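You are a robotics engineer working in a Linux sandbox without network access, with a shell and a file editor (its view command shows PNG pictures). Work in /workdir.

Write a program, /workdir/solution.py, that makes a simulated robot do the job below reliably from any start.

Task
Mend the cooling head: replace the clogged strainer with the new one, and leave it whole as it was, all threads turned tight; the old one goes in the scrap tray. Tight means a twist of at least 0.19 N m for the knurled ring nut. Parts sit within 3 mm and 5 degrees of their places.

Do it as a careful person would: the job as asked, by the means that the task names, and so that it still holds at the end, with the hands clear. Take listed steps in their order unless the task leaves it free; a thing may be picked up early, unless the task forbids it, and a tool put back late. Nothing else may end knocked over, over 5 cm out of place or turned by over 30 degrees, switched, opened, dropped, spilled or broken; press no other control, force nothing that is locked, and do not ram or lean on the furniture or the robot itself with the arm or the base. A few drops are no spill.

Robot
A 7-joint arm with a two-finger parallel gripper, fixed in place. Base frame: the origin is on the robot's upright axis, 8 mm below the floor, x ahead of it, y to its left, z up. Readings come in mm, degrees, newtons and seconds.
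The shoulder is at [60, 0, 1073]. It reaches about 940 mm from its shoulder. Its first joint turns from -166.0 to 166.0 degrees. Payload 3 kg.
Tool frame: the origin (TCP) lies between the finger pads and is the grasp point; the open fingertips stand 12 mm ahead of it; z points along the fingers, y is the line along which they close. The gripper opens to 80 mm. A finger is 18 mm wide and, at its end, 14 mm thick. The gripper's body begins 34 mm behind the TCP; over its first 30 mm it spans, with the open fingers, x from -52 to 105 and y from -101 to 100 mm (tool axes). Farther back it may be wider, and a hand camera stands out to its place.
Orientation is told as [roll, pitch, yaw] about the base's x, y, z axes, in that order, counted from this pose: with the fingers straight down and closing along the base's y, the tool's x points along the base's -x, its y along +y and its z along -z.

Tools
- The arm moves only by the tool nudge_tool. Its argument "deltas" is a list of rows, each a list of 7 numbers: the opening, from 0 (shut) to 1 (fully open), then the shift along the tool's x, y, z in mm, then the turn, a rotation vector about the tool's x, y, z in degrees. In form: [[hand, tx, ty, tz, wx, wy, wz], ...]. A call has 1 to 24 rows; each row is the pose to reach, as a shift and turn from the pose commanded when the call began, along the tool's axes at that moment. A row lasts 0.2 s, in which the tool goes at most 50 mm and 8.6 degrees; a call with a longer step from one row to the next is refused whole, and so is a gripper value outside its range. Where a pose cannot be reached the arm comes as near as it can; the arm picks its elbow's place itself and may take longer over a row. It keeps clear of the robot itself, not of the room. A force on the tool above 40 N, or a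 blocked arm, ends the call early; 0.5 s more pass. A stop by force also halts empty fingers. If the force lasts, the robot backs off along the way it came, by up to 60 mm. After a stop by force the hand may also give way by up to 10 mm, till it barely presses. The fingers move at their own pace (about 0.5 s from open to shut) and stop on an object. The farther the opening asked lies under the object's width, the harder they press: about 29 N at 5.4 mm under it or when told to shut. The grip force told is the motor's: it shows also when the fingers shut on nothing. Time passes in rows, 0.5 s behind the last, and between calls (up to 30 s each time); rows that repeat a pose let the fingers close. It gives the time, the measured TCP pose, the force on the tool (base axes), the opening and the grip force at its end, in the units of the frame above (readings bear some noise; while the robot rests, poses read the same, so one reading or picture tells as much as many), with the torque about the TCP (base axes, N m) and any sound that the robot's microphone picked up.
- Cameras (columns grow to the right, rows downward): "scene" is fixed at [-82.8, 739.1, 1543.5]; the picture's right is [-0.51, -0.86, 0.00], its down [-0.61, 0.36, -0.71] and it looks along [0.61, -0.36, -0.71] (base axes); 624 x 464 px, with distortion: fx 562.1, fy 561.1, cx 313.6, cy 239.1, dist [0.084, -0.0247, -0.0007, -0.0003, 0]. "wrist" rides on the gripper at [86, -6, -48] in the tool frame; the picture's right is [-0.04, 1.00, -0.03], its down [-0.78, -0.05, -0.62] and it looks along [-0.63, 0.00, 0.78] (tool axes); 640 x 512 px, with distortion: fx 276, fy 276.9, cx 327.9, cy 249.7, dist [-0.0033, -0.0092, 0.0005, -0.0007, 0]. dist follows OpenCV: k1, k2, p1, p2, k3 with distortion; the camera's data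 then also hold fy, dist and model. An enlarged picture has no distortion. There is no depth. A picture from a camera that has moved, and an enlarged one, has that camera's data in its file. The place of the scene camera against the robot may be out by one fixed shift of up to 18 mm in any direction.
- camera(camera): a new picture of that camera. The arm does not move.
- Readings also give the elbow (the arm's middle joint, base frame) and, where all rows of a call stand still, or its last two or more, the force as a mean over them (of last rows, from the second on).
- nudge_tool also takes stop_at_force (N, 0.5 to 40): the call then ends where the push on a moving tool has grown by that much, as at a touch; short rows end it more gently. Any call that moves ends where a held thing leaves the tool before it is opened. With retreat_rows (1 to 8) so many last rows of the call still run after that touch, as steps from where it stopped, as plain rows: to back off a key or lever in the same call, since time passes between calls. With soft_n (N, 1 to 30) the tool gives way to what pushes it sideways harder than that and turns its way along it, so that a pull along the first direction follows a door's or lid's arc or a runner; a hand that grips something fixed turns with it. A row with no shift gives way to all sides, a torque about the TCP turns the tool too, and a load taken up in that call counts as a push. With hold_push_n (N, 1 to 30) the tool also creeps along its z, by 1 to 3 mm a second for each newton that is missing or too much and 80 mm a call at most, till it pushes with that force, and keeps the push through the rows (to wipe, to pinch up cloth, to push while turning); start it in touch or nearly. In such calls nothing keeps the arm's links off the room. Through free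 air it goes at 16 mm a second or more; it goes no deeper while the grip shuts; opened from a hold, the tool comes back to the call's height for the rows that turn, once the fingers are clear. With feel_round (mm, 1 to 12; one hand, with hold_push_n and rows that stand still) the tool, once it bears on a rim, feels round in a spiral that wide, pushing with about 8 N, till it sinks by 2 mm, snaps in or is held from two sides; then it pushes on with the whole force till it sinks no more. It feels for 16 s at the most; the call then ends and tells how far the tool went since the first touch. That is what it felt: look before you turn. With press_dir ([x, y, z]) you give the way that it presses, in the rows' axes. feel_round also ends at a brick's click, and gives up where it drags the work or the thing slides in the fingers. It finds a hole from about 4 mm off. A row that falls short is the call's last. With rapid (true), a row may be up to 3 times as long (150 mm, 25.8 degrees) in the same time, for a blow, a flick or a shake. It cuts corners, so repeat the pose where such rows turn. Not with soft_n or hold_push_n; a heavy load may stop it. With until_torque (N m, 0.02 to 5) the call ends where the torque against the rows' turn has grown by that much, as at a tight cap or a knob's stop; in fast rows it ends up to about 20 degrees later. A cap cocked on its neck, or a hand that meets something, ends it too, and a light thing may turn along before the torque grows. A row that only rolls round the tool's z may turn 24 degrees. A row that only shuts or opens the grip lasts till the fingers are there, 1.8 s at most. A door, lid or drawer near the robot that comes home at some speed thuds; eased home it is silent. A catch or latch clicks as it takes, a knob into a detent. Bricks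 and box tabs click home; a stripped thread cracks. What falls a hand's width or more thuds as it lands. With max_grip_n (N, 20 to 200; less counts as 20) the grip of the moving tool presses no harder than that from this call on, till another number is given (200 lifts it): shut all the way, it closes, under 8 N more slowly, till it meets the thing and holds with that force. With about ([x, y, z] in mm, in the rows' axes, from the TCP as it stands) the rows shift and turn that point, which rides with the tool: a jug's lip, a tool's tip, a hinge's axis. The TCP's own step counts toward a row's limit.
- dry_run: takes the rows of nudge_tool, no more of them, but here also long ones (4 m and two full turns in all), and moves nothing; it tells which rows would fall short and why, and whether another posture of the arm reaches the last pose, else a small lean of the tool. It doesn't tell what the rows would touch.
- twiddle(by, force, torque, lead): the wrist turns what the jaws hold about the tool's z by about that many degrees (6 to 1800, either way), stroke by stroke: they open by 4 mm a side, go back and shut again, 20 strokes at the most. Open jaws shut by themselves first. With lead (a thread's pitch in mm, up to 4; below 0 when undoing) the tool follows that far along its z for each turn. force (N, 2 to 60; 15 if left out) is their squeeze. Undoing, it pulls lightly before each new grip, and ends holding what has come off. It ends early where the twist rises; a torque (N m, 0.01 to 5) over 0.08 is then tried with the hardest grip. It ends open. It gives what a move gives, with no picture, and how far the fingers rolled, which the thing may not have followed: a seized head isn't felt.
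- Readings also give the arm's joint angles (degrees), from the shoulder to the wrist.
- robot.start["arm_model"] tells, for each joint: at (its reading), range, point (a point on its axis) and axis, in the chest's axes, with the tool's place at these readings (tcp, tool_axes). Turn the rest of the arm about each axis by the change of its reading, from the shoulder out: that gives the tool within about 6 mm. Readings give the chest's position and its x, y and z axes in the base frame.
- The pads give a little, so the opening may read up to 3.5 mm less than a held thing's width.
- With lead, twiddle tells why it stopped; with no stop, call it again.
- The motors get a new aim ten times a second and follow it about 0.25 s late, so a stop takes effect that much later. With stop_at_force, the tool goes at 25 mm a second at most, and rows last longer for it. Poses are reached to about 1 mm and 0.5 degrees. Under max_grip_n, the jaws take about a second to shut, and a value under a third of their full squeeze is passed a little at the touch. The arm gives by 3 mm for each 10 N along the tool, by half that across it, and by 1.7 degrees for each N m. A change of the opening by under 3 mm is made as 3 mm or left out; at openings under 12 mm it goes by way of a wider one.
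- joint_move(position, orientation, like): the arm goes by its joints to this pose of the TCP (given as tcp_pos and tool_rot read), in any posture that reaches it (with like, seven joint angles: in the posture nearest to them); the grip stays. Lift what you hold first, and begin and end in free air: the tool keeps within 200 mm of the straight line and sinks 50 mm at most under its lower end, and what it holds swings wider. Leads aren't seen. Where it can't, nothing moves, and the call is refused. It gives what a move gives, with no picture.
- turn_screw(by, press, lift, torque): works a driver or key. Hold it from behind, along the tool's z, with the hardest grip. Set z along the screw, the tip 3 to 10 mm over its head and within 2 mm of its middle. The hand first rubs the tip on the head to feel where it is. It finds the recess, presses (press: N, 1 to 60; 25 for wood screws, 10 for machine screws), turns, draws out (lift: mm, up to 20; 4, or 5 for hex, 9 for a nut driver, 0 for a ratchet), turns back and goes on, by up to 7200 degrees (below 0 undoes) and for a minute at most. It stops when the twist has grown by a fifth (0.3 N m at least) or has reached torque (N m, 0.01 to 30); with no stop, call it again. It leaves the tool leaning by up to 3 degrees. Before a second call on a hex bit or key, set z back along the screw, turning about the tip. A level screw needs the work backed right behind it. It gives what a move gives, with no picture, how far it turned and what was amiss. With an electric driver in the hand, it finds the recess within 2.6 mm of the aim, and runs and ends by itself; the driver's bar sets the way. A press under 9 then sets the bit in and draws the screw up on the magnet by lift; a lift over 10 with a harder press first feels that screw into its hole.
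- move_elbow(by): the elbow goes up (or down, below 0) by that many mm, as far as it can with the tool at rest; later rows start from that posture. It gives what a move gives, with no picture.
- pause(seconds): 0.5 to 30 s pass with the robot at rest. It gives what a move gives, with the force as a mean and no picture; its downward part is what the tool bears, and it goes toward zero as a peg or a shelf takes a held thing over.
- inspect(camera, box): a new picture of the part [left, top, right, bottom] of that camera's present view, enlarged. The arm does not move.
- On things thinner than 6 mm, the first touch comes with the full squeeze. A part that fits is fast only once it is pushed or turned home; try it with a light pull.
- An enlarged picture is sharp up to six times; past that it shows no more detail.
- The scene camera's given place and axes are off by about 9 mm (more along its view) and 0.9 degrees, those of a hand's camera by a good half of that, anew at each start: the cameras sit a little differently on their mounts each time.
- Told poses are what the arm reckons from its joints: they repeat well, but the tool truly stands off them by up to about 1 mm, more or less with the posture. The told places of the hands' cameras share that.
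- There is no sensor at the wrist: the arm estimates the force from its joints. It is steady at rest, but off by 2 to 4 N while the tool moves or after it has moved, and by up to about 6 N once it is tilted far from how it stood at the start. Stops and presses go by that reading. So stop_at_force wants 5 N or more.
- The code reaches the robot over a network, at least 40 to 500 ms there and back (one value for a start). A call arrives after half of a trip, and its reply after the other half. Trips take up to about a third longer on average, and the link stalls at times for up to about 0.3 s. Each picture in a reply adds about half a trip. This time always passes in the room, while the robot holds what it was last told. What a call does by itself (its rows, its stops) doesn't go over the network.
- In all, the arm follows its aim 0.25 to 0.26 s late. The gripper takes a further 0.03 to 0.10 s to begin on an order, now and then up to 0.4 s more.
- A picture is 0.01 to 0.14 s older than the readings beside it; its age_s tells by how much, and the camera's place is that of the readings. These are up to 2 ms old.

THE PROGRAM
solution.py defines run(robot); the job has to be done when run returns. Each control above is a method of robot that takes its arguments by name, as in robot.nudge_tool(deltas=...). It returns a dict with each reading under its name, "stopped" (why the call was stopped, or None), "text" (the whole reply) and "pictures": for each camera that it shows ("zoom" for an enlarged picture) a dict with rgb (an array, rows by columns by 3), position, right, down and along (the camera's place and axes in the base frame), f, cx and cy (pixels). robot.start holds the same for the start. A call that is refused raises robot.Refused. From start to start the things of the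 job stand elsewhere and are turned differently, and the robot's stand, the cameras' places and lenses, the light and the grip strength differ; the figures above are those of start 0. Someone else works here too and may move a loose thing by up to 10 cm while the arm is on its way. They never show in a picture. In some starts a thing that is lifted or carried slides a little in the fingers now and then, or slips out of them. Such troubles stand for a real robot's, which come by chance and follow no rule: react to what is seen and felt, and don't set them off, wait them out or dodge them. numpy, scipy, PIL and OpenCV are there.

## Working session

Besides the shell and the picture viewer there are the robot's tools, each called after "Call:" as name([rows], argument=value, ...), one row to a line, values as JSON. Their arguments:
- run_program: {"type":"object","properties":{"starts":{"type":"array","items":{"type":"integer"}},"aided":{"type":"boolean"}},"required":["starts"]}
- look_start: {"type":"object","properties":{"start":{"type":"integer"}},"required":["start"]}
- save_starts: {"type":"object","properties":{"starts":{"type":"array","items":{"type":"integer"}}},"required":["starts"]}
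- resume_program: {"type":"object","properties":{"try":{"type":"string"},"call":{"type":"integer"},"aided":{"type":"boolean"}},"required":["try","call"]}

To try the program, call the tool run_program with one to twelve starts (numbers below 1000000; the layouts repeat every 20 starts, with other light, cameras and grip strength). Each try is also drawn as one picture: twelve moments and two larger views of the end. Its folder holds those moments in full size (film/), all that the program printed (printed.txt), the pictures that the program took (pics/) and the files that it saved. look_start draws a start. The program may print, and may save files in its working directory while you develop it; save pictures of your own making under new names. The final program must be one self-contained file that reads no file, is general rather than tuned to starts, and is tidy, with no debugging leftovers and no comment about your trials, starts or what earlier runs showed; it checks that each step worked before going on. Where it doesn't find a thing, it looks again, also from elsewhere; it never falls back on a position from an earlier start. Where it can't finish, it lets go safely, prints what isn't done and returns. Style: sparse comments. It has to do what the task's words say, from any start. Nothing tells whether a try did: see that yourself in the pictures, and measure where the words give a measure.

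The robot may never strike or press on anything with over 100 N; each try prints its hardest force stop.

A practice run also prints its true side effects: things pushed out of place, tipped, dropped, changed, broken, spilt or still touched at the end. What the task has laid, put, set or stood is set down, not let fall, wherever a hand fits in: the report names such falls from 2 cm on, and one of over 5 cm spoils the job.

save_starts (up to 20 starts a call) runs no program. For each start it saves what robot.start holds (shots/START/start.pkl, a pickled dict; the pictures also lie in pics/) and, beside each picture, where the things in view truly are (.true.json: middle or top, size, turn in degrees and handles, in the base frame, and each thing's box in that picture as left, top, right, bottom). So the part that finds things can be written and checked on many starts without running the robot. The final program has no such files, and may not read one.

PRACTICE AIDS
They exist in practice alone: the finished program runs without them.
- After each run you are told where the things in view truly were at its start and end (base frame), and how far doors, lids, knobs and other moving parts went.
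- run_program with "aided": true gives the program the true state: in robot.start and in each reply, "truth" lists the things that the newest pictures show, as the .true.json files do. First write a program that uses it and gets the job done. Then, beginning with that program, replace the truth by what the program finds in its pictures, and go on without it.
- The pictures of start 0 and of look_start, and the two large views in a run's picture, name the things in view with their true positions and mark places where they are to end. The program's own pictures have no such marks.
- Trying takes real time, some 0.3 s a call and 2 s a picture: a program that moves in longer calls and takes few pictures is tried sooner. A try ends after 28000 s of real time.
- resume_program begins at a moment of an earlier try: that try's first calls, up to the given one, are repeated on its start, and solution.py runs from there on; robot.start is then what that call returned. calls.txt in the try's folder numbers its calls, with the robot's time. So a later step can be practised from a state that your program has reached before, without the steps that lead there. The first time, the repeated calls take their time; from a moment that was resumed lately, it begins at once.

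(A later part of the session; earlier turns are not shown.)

```bash
cd /workdir && ls && ls dev && wc -l dev/p*.py && cat dev/p4_job.py
```

```text
__pycache__
dev
pics
runs
shots
solution.py
start0
after
aided1.py
aided2.py
base.py
build
capyaw.py
devlib.py
drops.py
ev
flip.py
hooks.py
inject.py
lg
mont.py
p0_head.py
p1_vision.py
p2_colour.py
p3_arm.py
p4_job.py
p4_job_v1.py
pk.py
q.json
shapes0.py
stick.py
sub.py
t1.py
t2.py
t3.py
t4.py
t_cal.py
t_col.py
t_diff.py
t_fit.py
t_la.py
t_leads.py
t_mc.py
t_nut.py
t_nut2.py
t_site.py
t_spin.py
tq.py
tq2.py
x_stuck.py
    84 dev/p0_head.py
   275 dev/p1_vision.py
   176 dev/p2_colour.py
   124 dev/p3_arm.py
   840 dev/p4_job.py
   702 dev/p4_job_v1.py
    21 dev/pk.py
  2222 total


class Tray:
    RIM, FLOOR = 28.0, 3.5

    def __init__(self, centre, yaw, half):
        self.centre, self.R, self.half = centre, turn(EZ, yaw), half

    @classmethod
    def find(cls, view, bench, near):
        """The tray-sized red rectangle that is nearest to the point."""
        trays = []
        for stricter in (0.0, 0.12):
            for pixels in blobs(colour_mask(view, "red", stricter), 300):
                outline = view.on_level(cv2.convexHull(pixels)[:, 0], bench + 0.7 * cls.RIM)[:, :2].astype(np.float32)
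                centre, sides, yaw = cv2.minAreaRect(outline)
                if 72 < min(sides) and max(sides) < 160 and cv2.contourArea(outline) > 0.82 * np.prod(sides):
                    trays.append(cls(at_height(centre, bench), yaw, np.array(sides) / 2 - 2))
        return min((t for t in trays if norm(t.centre - near) < 450), key=lambda t: norm(t.centre - near), default=None)

    def margin(self, point):
        """How far inside the rim the point is."""
        return (self.half - abs((point - self.centre) @ self.R)[..., :2]).min(-1)

    def rim(self):
        square = grid(span(1, 0.125), span(1, 0.125), [0.5, 1])
        return self.centre + square[abs(square[:, :2]).max(1) == 1] * [*self.half, self.RIM] @ self.R.T


class Site:
    """The fixed head, the bench round it and the room that they leave for the hand."""

    CELL, HALF = 2.0, 340.0

    def __init__(self, head, views, outward):
        self.neck, self.size, self.cap_yaw = head.p, head.size, head.yaw
        self.bench = head.p[2] - NECK_TOP * self.size
        self.origin = at_height(head.p, self.bench)
        self.facing = outward + wrap(head.yaw + 90 - outward, 180)
        self.socket = Body(NECK, head.p - NECK[0].outline[:, 1].max() * self.size * EZ, size=self.size)

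        # The nipples stand in line with the tube, and the dark plate shows on which side that is.
        def plate_brightness(R):
            plate = self.origin + grid(range(-172, -60, 6), span(42, 6), [10]) @ R.T * self.size
            return np.quantile(sample(views[0].rgb, views[0].project(plate)[None]).max(-1), 0.3)

        self.R = min(head.R, turn(EZ, 180) @ head.R, key=plate_brightness)
        solid = [grid(*(np.linspace(a, b, int((b - a) / 9) + 2) for a, b in zip(*box))) for box in HEAD_BOXES]
        raised = raised_points(views, self.bench)
        self.tall = raised[(norm(raised - self.origin) < 600) & ~self.over_head(raised, 30)]
        self.fixed = np.vstack([self.origin + self.size * np.vstack(solid) @ self.R.T, self.tall])
        self.first_view = None

        steps = span(self.HALF, self.CELL)
        self.cells = self.origin + grid(steps, steps, [0]).reshape(len(steps), len(steps), 3)
        plain = plain_cells(views, self.cells, 0.018) & views[0].shows(self.cells) & ~self.over_head(self.cells, 0)
        labels = cv2.connectedComponents(cv2.erode(plain.astype(np.uint8), np.ones((3, 3))), connectivity=4)[1]
        beside_plate = labels[self.over_head(self.cells, 45) & (labels > 0)]
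        self.free = labels == np.bincount(beside_plate, minlength=2)[1:].argmax() + 1

    def over_head(self, points, margin):
        local = ((points - self.origin) @ self.R)[..., :2]
        low, high = self.size * np.array(HEAD_BOXES[0])[:, :2]
        return np.all((local > low - margin) & (local < high + margin), axis=-1)

    def away(self, points):
        """The directions from the head's middle line to points on the bench."""
        along = np.clip((points - self.origin) @ self.R[:, :1], HEAD_BOXES[0][0][0], 0)
        return unit(points - self.origin - along * self.R[:, 0])

    def way_round(self, point):
        """From beyond the head's free end to the point."""
        x, y, _ = (point - self.origin) @ self.R
        corner = [[70, 70 * np.sign(y), 0]] if x < 50 else []
        return [*(self.origin + np.array([[88, 0, 0], *corner]) @ self.R.T), at_height(point, self.bench)]

    def seat(self, part):
        return Body(part.shape, self.origin + part.seat * self.size * EZ, turn(EZ, self.cap_yaw), self.size)

    def room(self, points):
        """The distance from each point to the nearest thing on the bench, or to its edge."""
        room = cv2.distanceTransform(np.pad(self.free.astype(np.uint8), 1), cv2.DIST_L2, 5)[1:-1, 1:-1]
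        cells = ((points - self.origin)[:, 1::-1] + self.HALF) / self.CELL
        return self.CELL * sample(room, cells[None])[0]

    def look_again(self, view, spot, known):
        """Strike from the free bench what has come near the spot. True if there is nothing."""
        new = ~plain_cells([view], self.cells, 0.05) & (norm(self.cells - spot) < 55)
        new &= cv2.erode((self.free & view.past(self.cells, known)).astype(np.uint8), np.ones((9, 9))) > 0
        self.free &= ~new
        return new.sum() < 12

    def changes(self, view, known, z):
        """Middles of the patches that differ from the first view, taken to lie at height z."""
        first = self.first_view = self.first_view or view
        closed = Body(CLOSED_HEAD, self.neck - 8 * EZ, size=self.size)
        seen = view.past(self.cells, known) & first.past(self.cells, [closed])
        shift = cell_tones(view, self.cells) - cell_tones(first, self.cells)
        changed = seen & (abs(shift - np.median(shift[self.free], axis=0)).max(-1) > 0.1)
        patches = blobs(cv2.morphologyEx(changed.astype(np.uint8), cv2.MORPH_OPEN, np.ones((4, 4))), 60)
        middles = [self.origin + at_height(cells.mean(0)[::-1] * self.CELL - self.HALF, 0)
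                   for cells in patches if len(cells) < 1500]
        return [view.on_level(view.project(middle), z) for middle in middles]


def clearance(points, p, R, opening, lift):
    """The hand's least distance from the points on a straight way down to p, R."""
    boxes = hand_boxes(opening)
    points = points[norm((points - p)[:, :2]) < 160 + 300 * norm(R[:2, 2])]
    local = ((points - p - np.arange(0, lift + 25, 25)[:, None, None] * EZ) @ R).reshape(-1, 3).T.copy()
    return min(np.maximum(low - local, local - high).max(0).min(initial=100) for low, high in boxes[..., None])


def lowest(boxes, R):
    """How far below the TCP these boxes of the hand reach."""
    return -np.minimum(boxes[:, 0] * R[2], boxes[:, 1] * R[2]).sum(1).min()


def upright_pitch(axis):
    """The hand's pitch that makes this axis, given in the tool frame, most nearly upright."""
    return np.degrees(np.arctan2(axis[0], -axis[2]))


def least_lean(axis):
    """How much a held part still leans when the hand is pitched as far as it can be near the bench."""
    return angle_between(turn(EY, np.clip(upright_pitch(axis), -28, 55)) @ axis, -EZ)


class Part:
    """A loose part. hold is the TCP's height over its foot, width the gap of the fingers there.

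    patch tells of its coloured part: the colour, the height, the area and the least share of the outline.
    """

    def __init__(self, name, shape, seat, hold, width, patch):
        self.name, self.shape, self.seat, self.hold, self.width = name, shape, seat, hold, width
        self.colour, self.mark, self.area, self.share = patch
        self.body, self.fell, self.tried = None, False, []


class Job:
    HOVER, LOW = 60.0, 82.0
    STROKE, PITCH = 240.0, 1.0
    # Shift from the head (outward, left, up from the bench) and outward lean of the hand.
    LOOKOUTS = [((-70, 0, 340), 0), ((0, -130, 370), 0), ((0, 130, 370), 0),
                ((-100, 0, 400), 25), ((-150, -300, 430), 18), ((-150, 300, 430), 18)]

    def __init__(self, robot):
        self.arm = Arm(robot)
        self.nut = Part("ring nut", NUT, NUT_SEAT, 18, 47.5, ("blue", 8, 1400, 0.33))
        self.cap = Part("cap", CAP, NECK_TOP, 26, 30.2, ("brass", 37, 120, 0.01))
        self.old = Part("clogged strainer", STRAINER, STRAINER_SEAT, 28, 21.8, ("green", 15, 550, 0.0))
        self.new = Part("new strainer", STRAINER, STRAINER_SEAT, 28, 21.8, ("brass", 15, 650, 0.2))
        self.parts = [self.nut, self.cap, self.old, self.new]
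        self.site = self.tray = self.held = self.held_at = self.least_gap = None

    # Moving

    def go(self, p, R=None, **how):
        arrived = self.arm.move(p, R, **how)
        self.check_hold()
        if not arrived:
            raise Retry("the arm was stopped on its way")

    def touch_down(self, p, force):
        """Sink slowly to p. True if something was met on the way."""
        met = not self.arm.move(p, step=1.5, stop_at_force=force)
        self.check_hold()
        return met

    def check_hold(self):
        """Notice a slip; whatever the fingers have closed on instead is set down before they open."""
        arm, site, part = self.arm, self.site, self.held
        if not part or arm.gap() > self.least_gap:
            return
        self.held = None
        arm.jaws(0)
        if arm.gap() > 4:
            arm.move(at_height(arm.p, site.bench + 12), step=2, stop_at_force=7)
        arm.jaws(part.width + 20)
        part.body = Body(part.shape, at_height(arm.p, site.bench), size=site.size)
        part.fell = True
        if self.on_neck(part):
            part.body = site.seat(part)
        raise Retry(f"the {part.name} slipped out of the fingers")

    def cruise(self):
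        """A height at which the hand and what it holds pass over the head."""
        return max(body.rims()[:, 2].max() for body in self.others(self.held)) + 46

    def obstacles(self, part):
        return np.vstack([self.site.fixed, self.tray.rim(), *(body.rims() for body in self.others(part))])

    def high_route(self, p, R):
        """Up and across; wide turns and climbs are made over the neck, where there is room."""
        arm, cruise = self.arm, self.cruise()
        start, end = max(arm.p[2], cruise), max(p[2], cruise)
        stations = [(at_height(arm.p, start), arm.R), (at_height(p, end), R)]
        if abs(arm.split(p, R)[1] - arm.split(arm.p, arm.R)[1]) > 50 or abs(end - start) > 90:
            stations[1:1] = [(at_height(self.site.neck, start), arm.R), (at_height(self.site.neck, end), R)]
        return stations

    def low_route(self, p, R):
        """Keep a held part low, and take it on and off the head at the free end, away from the bench's edge."""
        arm, site, cruise = self.arm, self.site, self.cruise()
        over_neck, before, after = at_height(site.neck, cruise), [], []
        way = [(arm.p, arm.R), (p, R)]
        if norm((arm.p - site.neck)[:2]) < 15:
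            before = [(at_height(arm.p, cruise), arm.R), (over_neck, R)]
            way = [(q, R) for q in site.way_round(p)]
        elif norm((p - site.neck)[:2]) < 15:
            after = [(over_neck, arm.R), (at_height(p, cruise), R)]
            way = [(q, arm.R) for q in site.way_round(arm.p)[::-1]]
        poses = way[:1] + [pose for leg in zip(way, way[1:]) for pose in arm.line(*leg, 15)]
        points = self.obstacles(self.held)
        for level in np.arange(site.bench + self.LOW, cruise + 1, 8):
            lifted = [(at_height(q, level), axes) for q, axes in poses]
            if all(arm.stretch(*pose) < 30 and norm(points - pose[0]).min() > 44
                   and clearance(points, *pose, arm.gap(), cruise - level) > 10 for pose in lifted):
                rise = [[(at_height(q, cruise), axes)] for q, axes in (way[0], way[-1])]
                way = [(at_height(q, level), axes) for q, axes in way]
                return (before and before + rise[0]) + way + (after and rise[1] + after)
        return self.high_route(p, R)

    def travel(self, p, R):
        arm = self.arm
        if norm((p - arm.p)[:2]) < 15 and norm(turn_vector(arm.R.T @ R)) < 12:
            stations = [(at_height(arm.p, max(p[2], arm.p[2])), arm.R)]
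        else:
            stations = self.low_route(p, R) if self.held else self.high_route(p, R)
        for q, axes in stations:
            if norm(q - arm.p) > 4 or norm(turn_vector(arm.R.T @ axes)) > 3:
                self.go(q, axes, step=18 if self.held else 40)
        if norm(p - arm.p) > 0.5 or norm(turn_vector(arm.R.T @ R)) > 0.5:
            self.go(p, R, step=18)

    def choose(self, options, part):
        """The cheapest of the (cost, p, R) that the arm reaches with the hand clear of all but the part."""
        arm, site, points = self.arm, self.site, self.obstacles(part)
        cruise, too_far = self.cruise(), []
        queue = [(cost + 0.5 * arm.stretch(p, R), i, False) for i, (cost, p, R) in enumerate(options)]
        heapq.heapify(queue)
        while queue and len(too_far) < 45:
            cost, i, rated = heapq.heappop(queue)
            _, p, R = options[i]
            if count_alike(R, too_far) > 2:
                continue
            if rated:
                if arm.reaches(p, R):
                    return p, R
                too_far.append(R)
            elif p[2] - lowest(hand_boxes(0)[2:], R) > site.bench + 3 and arm.may_reach(p, R):
                room = clearance(points, p, R, self.opening(part, R), max(cruise - p[2], self.HOVER))
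                if room > 0:
                    heapq.heappush(queue, (cost + 3 * max(14 - room, 0), i, True))
        return None

    def turn_cost(self, yaw):
        now = self.arm.split(self.arm.p, self.arm.R)[1]
        return 0.12 * abs(wrap(yaw - self.site.facing)) + 0.04 * abs(wrap(yaw - now))

    def lookout(self, origin, shift, lean):
        yaw = self.arm.outward(origin)
        return origin + turn(EZ, yaw) @ shift, pointing_down(yaw) @ turn(EY, -lean)

    # Getting to know the place

    def spot_head(self, camera):
        """Look among the blue patches for the nut with the cap in it."""
        view = self.arm.look(camera)
        guesses = []
        for pixels in blobs(colour_mask(view, "blue"), 25):
            middle, sides, _ = cv2.minAreaRect(pixels)
            sight = view.ray(middle)
            width = np.ptp(view.ray(pixels) @ unit(np.cross(sight, EZ))) + 0.5 / view.focal[0]
            point = view.eye + sight * 49 / width
            if norm(point - self.arm.shoulder) < 1100 and min(sides) > 0.35 * max(sides):
                guesses.append(point)
        found = [(LIKELY, None)]
        for point in sorted(guesses, key=lambda p: norm(view.project(p) - view.extent / 2))[:5]:
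            close = self.arm.zoom(point + 12 * EZ, 50, camera)
            guess = Body(CLOSED_HEAD, point - 3 * EZ, size=1.03)
            score, head = match_head(close, guess, 12, 0.18 * norm(point - view.eye), range(0, 180, 20))
< truncated lines 343-575 >
...:, 1])
        self.least_gap = min(width, breadth) - 5
        arm.jaws(0)
        if arm.gap() > breadth + 4:
            arm.jaws(0)
        if not self.least_gap < arm.gap() < breadth + 4:
            arm.jaws(self.opening(part, arm.R))
            raise Retry(f"the fingers missed the {part.name}")
        if arm.gap() < width + 3 < breadth:
            body = body.moved(R=swing(body.axis, body.axis - body.axis @ arm.R[:, 1] * arm.R[:, 1]))
        part.body = body.flipped() if part.shape is STRAINER and body.axis @ arm.R[:, 2] > 0 else body
        self.held, self.held_at = part, arm.pose()

    def release(self):
        part, opening = self.held, self.opening(self.held, self.arm.R)
        part.body = self.plumb(part.body.carried(self.held_at, self.arm.pose()), 3)
        self.held, part.fell = None, False
        for _ in range(3):
            self.arm.jaws(opening)
            if self.arm.gap() > opening - 4:
                return
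        raise Failed("the fingers do not open")

    def in_hand(self, R):
        """The held part about the TCP if the tool is turned to R."""
        return self.held.body.carried(self.held_at, (np.zeros(3), R))

    def look_in_hand(self):
        """Measure how the part sits in the fingers. True if it is straight and well held."""
        part, (p, R) = self.held, self.arm.pose()
        expected = part.body.carried(self.held_at, (p, R))
        score, body = match_held(self.arm.zoom(expected.centre, 34), expected)
        if score < LIKELY:
            body = expected
        part.body, self.held_at = body.moved((p - body.centre) @ R[:, 1] * R[:, 1]), (p, R)
        tips = (p - body.p) @ body.axis - lowest(hand_boxes(0)[:1], body.R.T @ R)
        well_held = -4 < tips + 12 - part.hold * self.site.size < 9
        return score > LIKELY and angle_between(body.axis, -R[:, 2]) < 17 and well_held

    def pick(self, part, p, R):
        if part is self.nut and self.seated(part):
            self.unscrew()
        else:
            part.tried.append(R)
            self.go(at_height(p, self.arm.p[2] - 8), R)
            self.go(p, stop_at_force=9)
            self.grip(part)
            part.tried.clear()
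        if self.on_neck(part):
            self.draw_off(part)
        else:
            self.go(self.arm.p + 25 * EZ, step=5, stop_at_force=16)

    def draw_off(self, part):
        """Lift the held part off the neck and rock it where it binds. The cap is always rocked free of the strainer."""
        arm = self.arm
        top = at_height(arm.p, max(self.cruise() - 15, arm.p[2] + 10))
        if part is self.cap and self.seated(part, spin=90):
            top = at_height(self.site.neck - self.in_hand(arm.R).p, top[2])
            arm.move(at_height(top, arm.p[2] + 4), step=2, stop_at_force=16)
            arm.rock()
        for _ in range(4):
            free = arm.move(top, step=5, stop_at_force=16)
            self.check_hold()
            if free:
                return
            arm.rock()
        raise Retry(f"the {part.name} binds on the neck")

    def set_down(self, p, R):
        self.travel(p + 22 * EZ, R)
        if not self.touch_down(p - 10 * EZ, 7):
            raise Retry(f"nothing was felt under the {self.held.name}")
        self.release()

    def park(self, part):
        """Set the held part on free bench: upright if the hand allows it, else lying ready for a better grip."""
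        site = self.site
        spots = site.cells[::5, ::5].reshape(-1, 3)
        spots = spots[(site.room(spots) > part.body.radius) & (self.tray.margin(spots) < -40)]
        costs = 0.1 * norm(spots - site.origin) + np.maximum(48 - site.room(spots), 0)
        costs += sum(np.maximum(90 - norm(spots - body.centre), 0) for body in self.others(part))
        order = np.argsort(costs)[:120]
        spots, costs = spots[order], costs[order]
        pitches = wrap(upright_pitch(self.in_hand(np.eye(3)).axis), 2) + span(60, 2)
        rights_itself = np.degrees(np.arctan2(2 * part.body.radius, part.body.height)) - 6
        options = []
        for yaw, pitch in grid(site.facing + np.arange(-180, 180, 30), pitches):
            R = pointing_down(yaw) @ turn(EY, pitch)
            body = self.in_hand(R)
            foot = at_height(body.centre, body.bottom())
            if lowest(hand_boxes(0)[2:], R) > -foot[2] - 3.5:
                continue
            if body.tilt < rights_itself:
                posture = 6 * body.tilt
            else:
                rolls_off = abs(body.axis @ site.R[:, 0])
                posture = 400 + 6 * max(abs(body.tilt - 93), 6) + abs(pitch) + 150 * rolls_off
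                posture -= 50 * site.away(spots) @ body.axis
            options += [(cost, spot - foot, R) for cost, spot in zip(costs + posture + self.turn_cost(yaw), spots)]
        pose = self.choose(options, part)
        if not pose:
            raise Failed(f"there is no room to put the {part.name} down")
        p, R = pose
        self.travel(at_height(p, site.bench + self.LOW), R)
        known = [*self.others(part), part.body.carried(self.held_at, self.arm.pose())]
        if not site.look_again(self.arm.look(), at_height(p, site.bench), known):
            raise Retry(f"the place meant for the {part.name} is no longer free")
        self.set_down(p, R)
        settled = self.plumb(part.body, rights_itself)
        part.body = settled.moved((part.body.bottom() - settled.bottom()) * EZ)

    def scrap(self, part):
        site = self.site
        for _ in range(4):
            options = []
            for x, y, yaw in grid(span(24, 12), span(24, 12), site.facing + np.arange(-180, 180, 15)):
                R = pointing_down(yaw)
                body = self.in_hand(R)
                p = self.tray.centre + self.tray.R @ [x, y, Tray.FLOOR] - at_height(body.centre, body.bottom())
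                options.append((0.5 * np.hypot(x, y) + self.turn_cost(yaw), p, R))
            pose = self.choose(options, part)
            if not pose:
                raise Failed("the hand cannot get into the scrap tray")
            self.travel(at_height(pose[0], site.bench + self.LOW + 15), pose[1])
            tray = Tray.find(self.arm.look(), site.bench, self.tray.centre)
            if tray and norm(tray.centre - self.tray.centre) < 10:
                return self.set_down(*pose)
            if tray:
                self.tray = tray
            else:
                self.seek_tray()
        raise Retry("the scrap tray is not where it was")

    def seating(self, part, yaw):
        """The tool's pose that has the held part on its seat, at about this yaw."""
        R = pointing_down(yaw)
        if self.in_hand(R).tilt > 1.2:
            R = swing(self.in_hand(R).axis, EZ) @ R
        if part is self.cap:
            R = turn(EZ, wrap(self.site.cap_yaw - self.in_hand(R).yaw, 180)) @ R
        return self.site.seat(part).p - self.in_hand(R).p, R

    def mount(self, part):
        """Lower the held part onto the neck; where it catches, lift it and aim a little differently."""
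        arm = self.arm
        poses = [self.seating(part, self.site.facing + yaw) for yaw in (0, 90, 180, -90)]
        turned = [part is self.cap and abs(wrap(self.in_hand(R).yaw - self.site.cap_yaw)) > 90 for _, R in poses]
        pose = self.choose([(self.turn_cost(arm.split(p, R)[1]) + 100 * round_about, p + 10 * EZ, R)
                            for (p, R), round_about in zip(poses, turned)], part)
        if not pose:
            raise Failed(f"the hand cannot bring the {part.name} to the neck")
        yaw, entry = arm.split(*pose)[1], self.cruise() - 6
        self.travel(at_height(pose[0], entry + 6), pose[1])
        for aside in ((0, 0), (0, 0), (1.5, 0), (-1.5, 0), (0, 1.5), (0, -1.5)):
            if not self.look_in_hand():
                break
            p, R = self.seating(part, yaw)
            p = p + R @ [*aside, 0]
            self.go(at_height(p, entry), R)
            self.touch_down(p - 6 * EZ, 12)
            if arm.pose()[0][2] - p[2] < (7 if part is self.nut else 2.8):
                return self.release()
            self.go(at_height(arm.p, entry + 6), step=5, stop_at_force=20)
        self.park(part)

    def bring(self, part, deliver, arrived):
        """Take the part and deliver it until a look shows that it has arrived, and not by a fall."""
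        for _ in range(12):
            try:
                if not self.held:
                    grasp = self.locate(part)
                    if arrived(part) and not (part.fell and grasp and deliver != self.park):
                        return
                    if not grasp:
                        raise Failed(f"the hand cannot get at the {part.name}")
                    self.pick(part, *grasp)
                straight = self.look_in_hand()
                (deliver if straight or part is self.old else self.park)(part)
            except Retry as trouble:
                print(f"Trying again: {trouble}.")
                self.arm.move(at_height(self.arm.p, max(self.arm.p[2], self.cruise())), step=10, stop_at_force=25)
        raise Failed(f"the {part.name} could not be brought to its place")

    # The thread

    def turn_hand_to(self, yaw):
        by = self.arm.split(self.arm.p, self.arm.R)[1] - self.arm.outward(self.site.neck) - yaw
        if abs(by) > 1 and not self.arm.roll(by):
            raise Retry("the hand was stopped as it turned")

    def grip_nut(self, yaw):
        """Take the nut on the neck, with the hand at this yaw from outward."""
        arm, site = self.arm, self.site
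        p = at_height(site.neck, self.nut.body.p[2] + self.nut.hold * site.size)
        R = pointing_down(arm.outward(site.neck) + yaw)
        self.turn_hand_to(yaw)
        if arm.p[2] > p[2] + 50:
            self.go(p + 48 * EZ, R)
        self.go(p, R, stop_at_force=12)
        self.grip(self.nut)

    def unscrew(self):
        """Undo the nut stroke by stroke until it follows a light pull."""
        arm = self.arm
        for _ in range(14):
            self.grip_nut(-68)
            arm.roll(-self.STROKE, step=18)
            self.check_hold()
            level = arm.p + self.PITCH * self.STROKE / 360 * EZ
            self.go(level + 4 * EZ, step=2)
            if arm.pose()[0][2] > level[2] + 2.6:
                return
            self.go(level)
            self.release()
        raise Failed("the ring nut does not come off")

    def pull_up(self):
        """Turn on in small steps, reading the twist at rest. True once the nut holds against it."""
        twists = []
        for _ in range(20):
            self.arm.roll(1.8)
            twists.append(self.arm.twist())
            if twists[-1] > 0.6 or sum(twists[-2:]) > 2 * 0.45:
                return True
            if len(twists) > 6 and np.mean(twists[-4:]) < 0.08:
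                return False
        return np.mean(twists[-8:]) > 0.32

    def tighten(self):
        arm, lowest_foot = self.arm, self.site.seat(self.nut).p[2]
        for _ in range(14):
            self.nut.body = self.nut.body.moved(max(lowest_foot - self.nut.body.p[2], 0) * EZ)
            self.grip_nut(178)
            self.go(arm.p - 1.6 * EZ)
            free = all(arm.roll(self.STROKE / 2, step=5, until_torque=0.25) and arm.twist() < 0.25 for _ in range(2))
            tight = not free and self.pull_up()
            self.check_hold()
            self.release()
            if tight:
                return True
        return False

    def close_up(self):
        """Tighten the nut. True if it has come down all the way and the cap stands as it did."""
        site = self.site
        for _ in range(3):
            try:
                tight = self.tighten()
                self.go(at_height(self.arm.p, self.cruise()), step=20)
                down = tight and self.feel_nut(site.seat(self.cap), 9) < 1.5
                self.locate(self.cap)
                return down and self.seated(self.cap, spin=3.5)
            except Retry as trouble:
                print(f"Trying again: {trouble}.")
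                if self.held:
                    self.release()
                self.bring(self.nut, self.mount, self.seated)
        return False

    # The job

    def look_round(self):
        for _ in range(3):
            try:
                return self.survey()
            except Retry as trouble:
                print(f"Trying again: {trouble}.")
                self.arm.move(at_height(self.arm.p, self.arm.robot.start["tcp_pos"][2]))
        raise Failed("the head could not be measured")

    def take_cap_off(self):
        """A parked cap that stands above the bench has the strainer in it and goes back for another try."""
        for _ in range(4):
            self.bring(self.cap, self.park, self.off_head)
            if self.cap.body.bottom() < self.site.bench + 7:
                return
            print("Trying again: the strainer came out with the cap.")
            self.bring(self.cap, self.mount, self.seated)
        raise Failed("the strainer does not come out of the cap")

    def put_together(self):
        for attempt in range(3):
            if attempt:
                self.bring(self.nut, self.park, self.off_head)
            self.bring(self.cap, self.mount, self.seated)
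            self.bring(self.nut, self.mount, self.seated)
            if self.close_up():
                return
        raise Failed("the head does not close as it should")

    def steps(self):
        return [("find the head and the parts", self.look_round),
                ("take the ring nut off", lambda: self.bring(self.nut, self.park, self.off_head)),
                ("take the cap off", self.take_cap_off),
                ("put the clogged strainer in the tray", lambda: self.bring(self.old, self.scrap, self.in_tray)),
                ("fit the new strainer", lambda: self.bring(self.new, self.mount, self.seated)),
                ("refit the cap and tighten the ring nut", self.put_together)]

    def stand_clear(self):
        """Put down whatever is still held and lift the hand away."""
        arm = self.arm
        if self.held:
            try:
                self.park(self.held)
            except (Retry, Failed):
                arm.move(at_height(arm.p, self.site.bench + 12), step=2, stop_at_force=8)
                arm.jaws(min(arm.gap() + 15, 80))
        if self.site:
            arm.move(at_height(arm.p, max(arm.p[2], self.cruise())), step=20)
            arm.move(at_height(self.site.neck, arm.p[2]))
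            arm.move(*self.lookout(self.site.origin, (-120, 0, 330), 0))


def run(robot):
    job = Job(robot)
    steps = job.steps()
    try:
        while steps:
            steps[0][1]()
            steps.pop(0)
        print("Done: the new strainer is in, the head is closed and tight, the old strainer is in the tray.")
    except (Failed, robot.Refused) as trouble:
        print(f"Stopped: {trouble}. Not done: {'; '.join(name for name, _ in steps)}.")
    job.stand_clear()
```

```bash
cd /workdir && sed -n 262,520p dev/p4_job.py
```

```text
    def lookout(self, origin, shift, lean):
        yaw = self.arm.outward(origin)
        return origin + turn(EZ, yaw) @ shift, pointing_down(yaw) @ turn(EY, -lean)

    # Getting to know the place

    def spot_head(self, camera):
        """Look among the blue patches for the nut with the cap in it."""
        view = self.arm.look(camera)
        guesses = []
        for pixels in blobs(colour_mask(view, "blue"), 25):
            middle, sides, _ = cv2.minAreaRect(pixels)
            sight = view.ray(middle)
            width = np.ptp(view.ray(pixels) @ unit(np.cross(sight, EZ))) + 0.5 / view.focal[0]
            point = view.eye + sight * 49 / width
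            if norm(point - self.arm.shoulder) < 1100 and min(sides) > 0.35 * max(sides):
                guesses.append(point)
        found = [(LIKELY, None)]
        for point in sorted(guesses, key=lambda p: norm(view.project(p) - view.extent / 2))[:5]:
            close = self.arm.zoom(point + 12 * EZ, 50, camera)
            guess = Body(CLOSED_HEAD, point - 3 * EZ, size=1.03)
            score, head = match_head(close, guess, 12, 0.18 * norm(point - view.eye), range(0, 180, 20))
            if colour_share(close, Body(CAP[1:], head.p, head.R, head.size), "brass") > 0.15:
                found.append((score, head))
            if best(found)[0] > 0.7:
                break
        return best(found)[1]

    def find_head(self):
        arm = self.arm
        height = arm.robot.start["tcp_pos"][2]
        for sweep in (0, 45, -45, 90, -90, 20, -20):
            head = self.spot_head("scene")
            if head:
                yaw = arm.outward(head.p)
                self.go(at_height(head.p - 130 * turn(EZ, yaw) @ EX, height), pointing_down(yaw))
                head = self.spot_head("wrist")
            if not head:
                self.go(at_height(arm.shoulder + 480 * turn(EZ, sweep) @ EX, height), pointing_down(sweep))
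                head = self.spot_head("wrist")
            if head:
                return head
        raise Failed("the cooling head was not found")

    def feel_nut(self, head, doubt):
        """How much higher the nut's top is than the head's model has it, by a touch with the fingertips."""
        top = head.p + (12.1 + (NUT_SEAT + 15 - NECK_TOP) * head.size) * EZ
        self.go(top + 50 * EZ, pointing_down(self.arm.outward(top)))
        self.arm.jaws(37 * head.size)
        self.go(top + doubt * EZ, stop_at_force=10)
        if not self.touch_down(top - doubt * EZ, 7):
            raise Retry("the nut was not felt where it was seen")
        rise = self.arm.pose()[0][2] - top[2]
        self.go(top + 55 * EZ, step=20)
        return rise

    def measure_head(self, head):
        """Fix the neck's axis and the camera's mount by views from all round, the height by touch."""
        arm = self.arm
        out = arm.outward(head.p)
        self.go(head.p + 140 * EZ, pointing_down(out))
        views = [arm.zoom(head.centre, 55)]
        head = match_head(views[0], head, 22, 30, [-10, 0, 10])[1]
        for yaw, aside in ((0, 45), (80, 0), (160, 0), (0, -45), (-80, 0)):
            self.go(head.p + turn(EZ, out) @ [0, aside, 92], pointing_down(out + yaw))
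            views.append(arm.zoom(head.centre - 4 * EZ, 46))
        head, mount = calibrate(views, head)
        if sorted(support(view, head) for view in views)[1] < LIKELY:
            raise Retry("the views of the head do not agree")
        rise = self.feel_nut(head, 32)
        arm.mount = mount + [*(rise * EZ @ views[0].told_axes), 0, 0, 0]
        return head.moved(rise * EZ)

    def survey(self):
        arm = self.arm
        arm.opening, arm.mount = 80.0, np.zeros(6)
        head = self.measure_head(self.find_head())
        arm.opening = 80.0
        origin = head.p - NECK_TOP * head.size * EZ
        views = []
        for shift in ((-245, 0, 385), (-200, 70, 430), (-155, 0, 475), (-200, -70, 430), (-200, 0, 430)):
            self.go(*self.lookout(origin, shift, 18))
            views.insert(0, arm.look())
        self.site = Site(head, views, arm.outward(head.p))
        for part in (self.nut, self.cap, self.old):
            part.body = self.site.seat(part)
        self.seek_tray()
        self.seek(self.new)

    def overviews(self):
        for shift, lean in self.LOOKOUTS:
            pose = self.lookout(self.site.origin, shift, lean)
            if self.arm.reaches(*pose):
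                self.travel(*pose)
                yield self.arm.look()

    def seek_tray(self):
        for view in self.overviews():
            tray = Tray.find(view, self.site.bench, self.site.origin)
            if tray:
                self.tray = tray
                return
        raise Failed("the scrap tray was not found")

    # Finding the parts

    def others(self, part):
        return [other.body for other in self.parts if other.body and other is not part] + [self.site.socket]

    def neighbours(self, part, point):
        return [body for body in self.others(part) if norm(body.centre - point) < 70]

    def leads(self, part, view):
        """The likeliest places of the part, each with the height over its foot that it stands for."""
        site, z = self.site, self.site.bench + 25
        last = view.project(part.body.centre if part.body else site.neck)
        middle = part.shape[0].outline[:, 1].max() / 2
        spots = [(min(0.3 + norm(view.eye - site.first_view.eye) / 80, 2), point, middle)
                 for point in site.changes(view, self.others(part), z)]
        spots += [(abs(np.log(area / part.area)), point, part.mark)
                  for point, area in colour_spots(view, part.colour, z) if 0.12 < area / part.area < 4]
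        spots.sort(key=lambda spot: spot[0] + np.log1p(norm(view.project(spot[1]) - last) / 60))
        leads = []
        for _, point, mark in spots:
            in_the_open = norm(point - site.origin) < 550 and view.passes(point, site.tall).min(initial=99) > 8
            if in_the_open and all(norm(point - other) > 10 for other, _ in leads):
                leads.append((point, mark))
        return leads[:10]

    def sightings(self, part, view):
        """Poses of the part that the view supports, with their scores: standing first, then lying, then leaning."""
        site, leads, close_ups = self.site, self.leads(part, view), {}
        for ways, (i, (point, mark)) in itertools.product(attitudes(part.shape), enumerate(leads)):
            if i not in close_ups:
                close_ups[i] = self.arm.zoom(point, 50)
            guesses = [Body(part.shape, point - mark * site.size * R[:, 2], R, site.size) for R in ways]
            deep = 85 if site.over_head(point, 50) else 20
            score, body = match_part(close_ups[i], guesses, deep, self.neighbours(part, point))
            if score < LIKELY - 0.04 or colour_share(close_ups[i], body, part.colour) < part.share:
                continue
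            height, sight = body.bottom() - site.bench, body.centre - view.eye
            if 6 < height < 125 and site.over_head(body.centre, 10):
                yield score, body
            elif abs(height) < 25:
                yield score, body.moved(-height * sight / sight[2])

    def seek(self, part, misses=()):
        """Search the bench for the part; a doubtful sighting waits for a second view."""
        found = []
        for n, view in enumerate(self.overviews()):
            for score, body in self.sightings(part, view):
                if all(norm(body.centre - miss) > 15 for miss in misses):
                    found.append((score, body))
                    if score > FOUND:
                        break
            if found and (n > 0 or best(found)[0] > FOUND):
                part.body = self.plumb(best(found)[1], 8)
                return
        raise Failed(f"the {part.name} was not found")

    @staticmethod
    def plumb(body, slack):
        """Take a nearly upright body as upright; a strainer is the same either way up."""
        if body.shape is STRAINER and body.tilt > 90:
            body = body.flipped()
        up = EZ if body.tilt < 90 else -EZ
        return body.moved(R=swing(body.axis, up)) if angle_between(body.axis, up) < slack else body

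    def look_at(self, part):
        """The part's pose from close by, or None if it is not there."""
        body = part.body
        view = self.arm.zoom(body.centre, max(body.radius, body.height / 2) + 20)
        others = self.neighbours(part, body.centre)
        score, seen = match_level(view, body, others)
        for ways in ([body.R], *attitudes(part.shape)):
            if score > (SURE if len(ways) < 3 else 0.7):
                break
            guesses = [body.moved(R=R @ body.R.T) for R in ways]
            rival = match_part(view, guesses, 16, others)
            if rival[0] > score + 0.05:
                score, seen = rival
        return self.plumb(seen, 2) if score > FOUND else None

    def locate(self, part):
        """Hover over the part and measure it. Gives the pose to take it with, if there is one."""
        misses = []
        if part.fell and not self.on_neck(part):
            self.seek(part)
        for _ in range(8):
            options = self.grasps(part)
            grasp = self.choose(options, part)
            pose = grasp or self.choose([(cost, p + 50 * EZ, R) for cost, p, R in options], part)
            expected, seen = part.body, None
            if pose:
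                self.travel(pose[0] + self.HOVER * EZ, pose[1])
                if abs(self.arm.gap() - self.opening(part, pose[1])) > 2:
                    self.arm.jaws(self.opening(part, pose[1]))
                seen = self.look_at(part)
            if seen is None:
                self.seek(part, misses[1:])
                misses.append(expected.centre)
                continue
            part.body = seen
            if norm(seen.centre - expected.centre) < 8 and angle_between(seen.axis, expected.axis) < 4:
                return grasp and (grasp[0] + seen.centre - expected.centre, grasp[1])
        raise Failed(f"the {part.name} could not be made out")

    def on_neck(self, part):
        return norm((part.body.centre - self.site.neck)[:2]) < 12

    def off_head(self, part):
        return part.body.bottom() < self.site.bench + 16 or not self.site.over_head(part.body.centre, 0)

    def in_tray(self, part):
        return self.tray.margin(part.body.centre) > 6 and part.body.bottom() < self.site.bench + 14

    def seated(self, part, spin=2.5):
        body, seat = part.body, self.site.seat(part)
        off = body.p - seat.p
        turned = part is self.cap and abs(wrap(body.yaw - seat.yaw, 180)) > spin
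        return norm(off[:2]) < 2.6 and abs(off[2]) < (7.5 if part is self.nut else 3) and body.tilt < 4 and not turned

    # Handling the parts

    def opening(self, part, R):
        """The opening that leaves the fingers clear of the part, with the tool turned to R."""
        return (self.arm.gap() if self.held else np.ptp(part.body.rims() @ R[:, 1])) + 11

    def grasps(self, part):
        """Ways to take the part; best is square across its axis, coming from its top."""
        body, size = part.body, self.site.size
        rims, tips = body.rims(), hand_boxes(0)[:1]
        upright = abs(body.tilt - 90) > 72
        lean = swing(EZ, body.axis * np.sign(body.axis[2])) if upright else np.eye(3)
        ways = [body, body.flipped()] if body.shape is STRAINER and not upright else [body]
        options = []
        for skew, pitch in grid(range(-180, 180, 15), span(44, 4)):
            yaw = skew + (self.site.facing if upright else bearing(body.axis))
            R = lean @ pointing_down(yaw) @ turn(EY, pitch)
            across = rims @ R[:, 1]
            cost = self.turn_cost(yaw) + 0.1 * abs(pitch) + (0 if upright else 3 * abs(wrap(skew, 90)))
            cost += 150 * count_alike(R, part.tried)
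            for way in ways:
                p = way.p + way.axis * (part.hold * size - 9) - 9 * max(-R[:, 2] @ way.axis, 0) * R[:, 2]
                p += ((across.min() + across.max()) / 2 - p @ R[:, 1]) * R[:, 1]
                p[2] = max(p[2], rims[:, 2].min() + 1.5 + lowest(tips, R))
                axis = way.axis @ R
                options.append((cost + 4 * angle_between(axis, -EZ) + 12 * least_lean(axis), p, R))
                if not upright:
                    options.append((options[-1][0] + 100, at_height(p, body.centre[2] + 9), R))
        return options

    def grip(self, part):
        arm, body, width = self.arm, part.body, part.width * self.site.size
        breadth = np.ptp(body.rims() @ arm.R[:, 1])
        self.least_gap = min(width, breadth) - 5
        arm.jaws(0)
        if arm.gap() > breadth + 4:
            arm.jaws(0)
```

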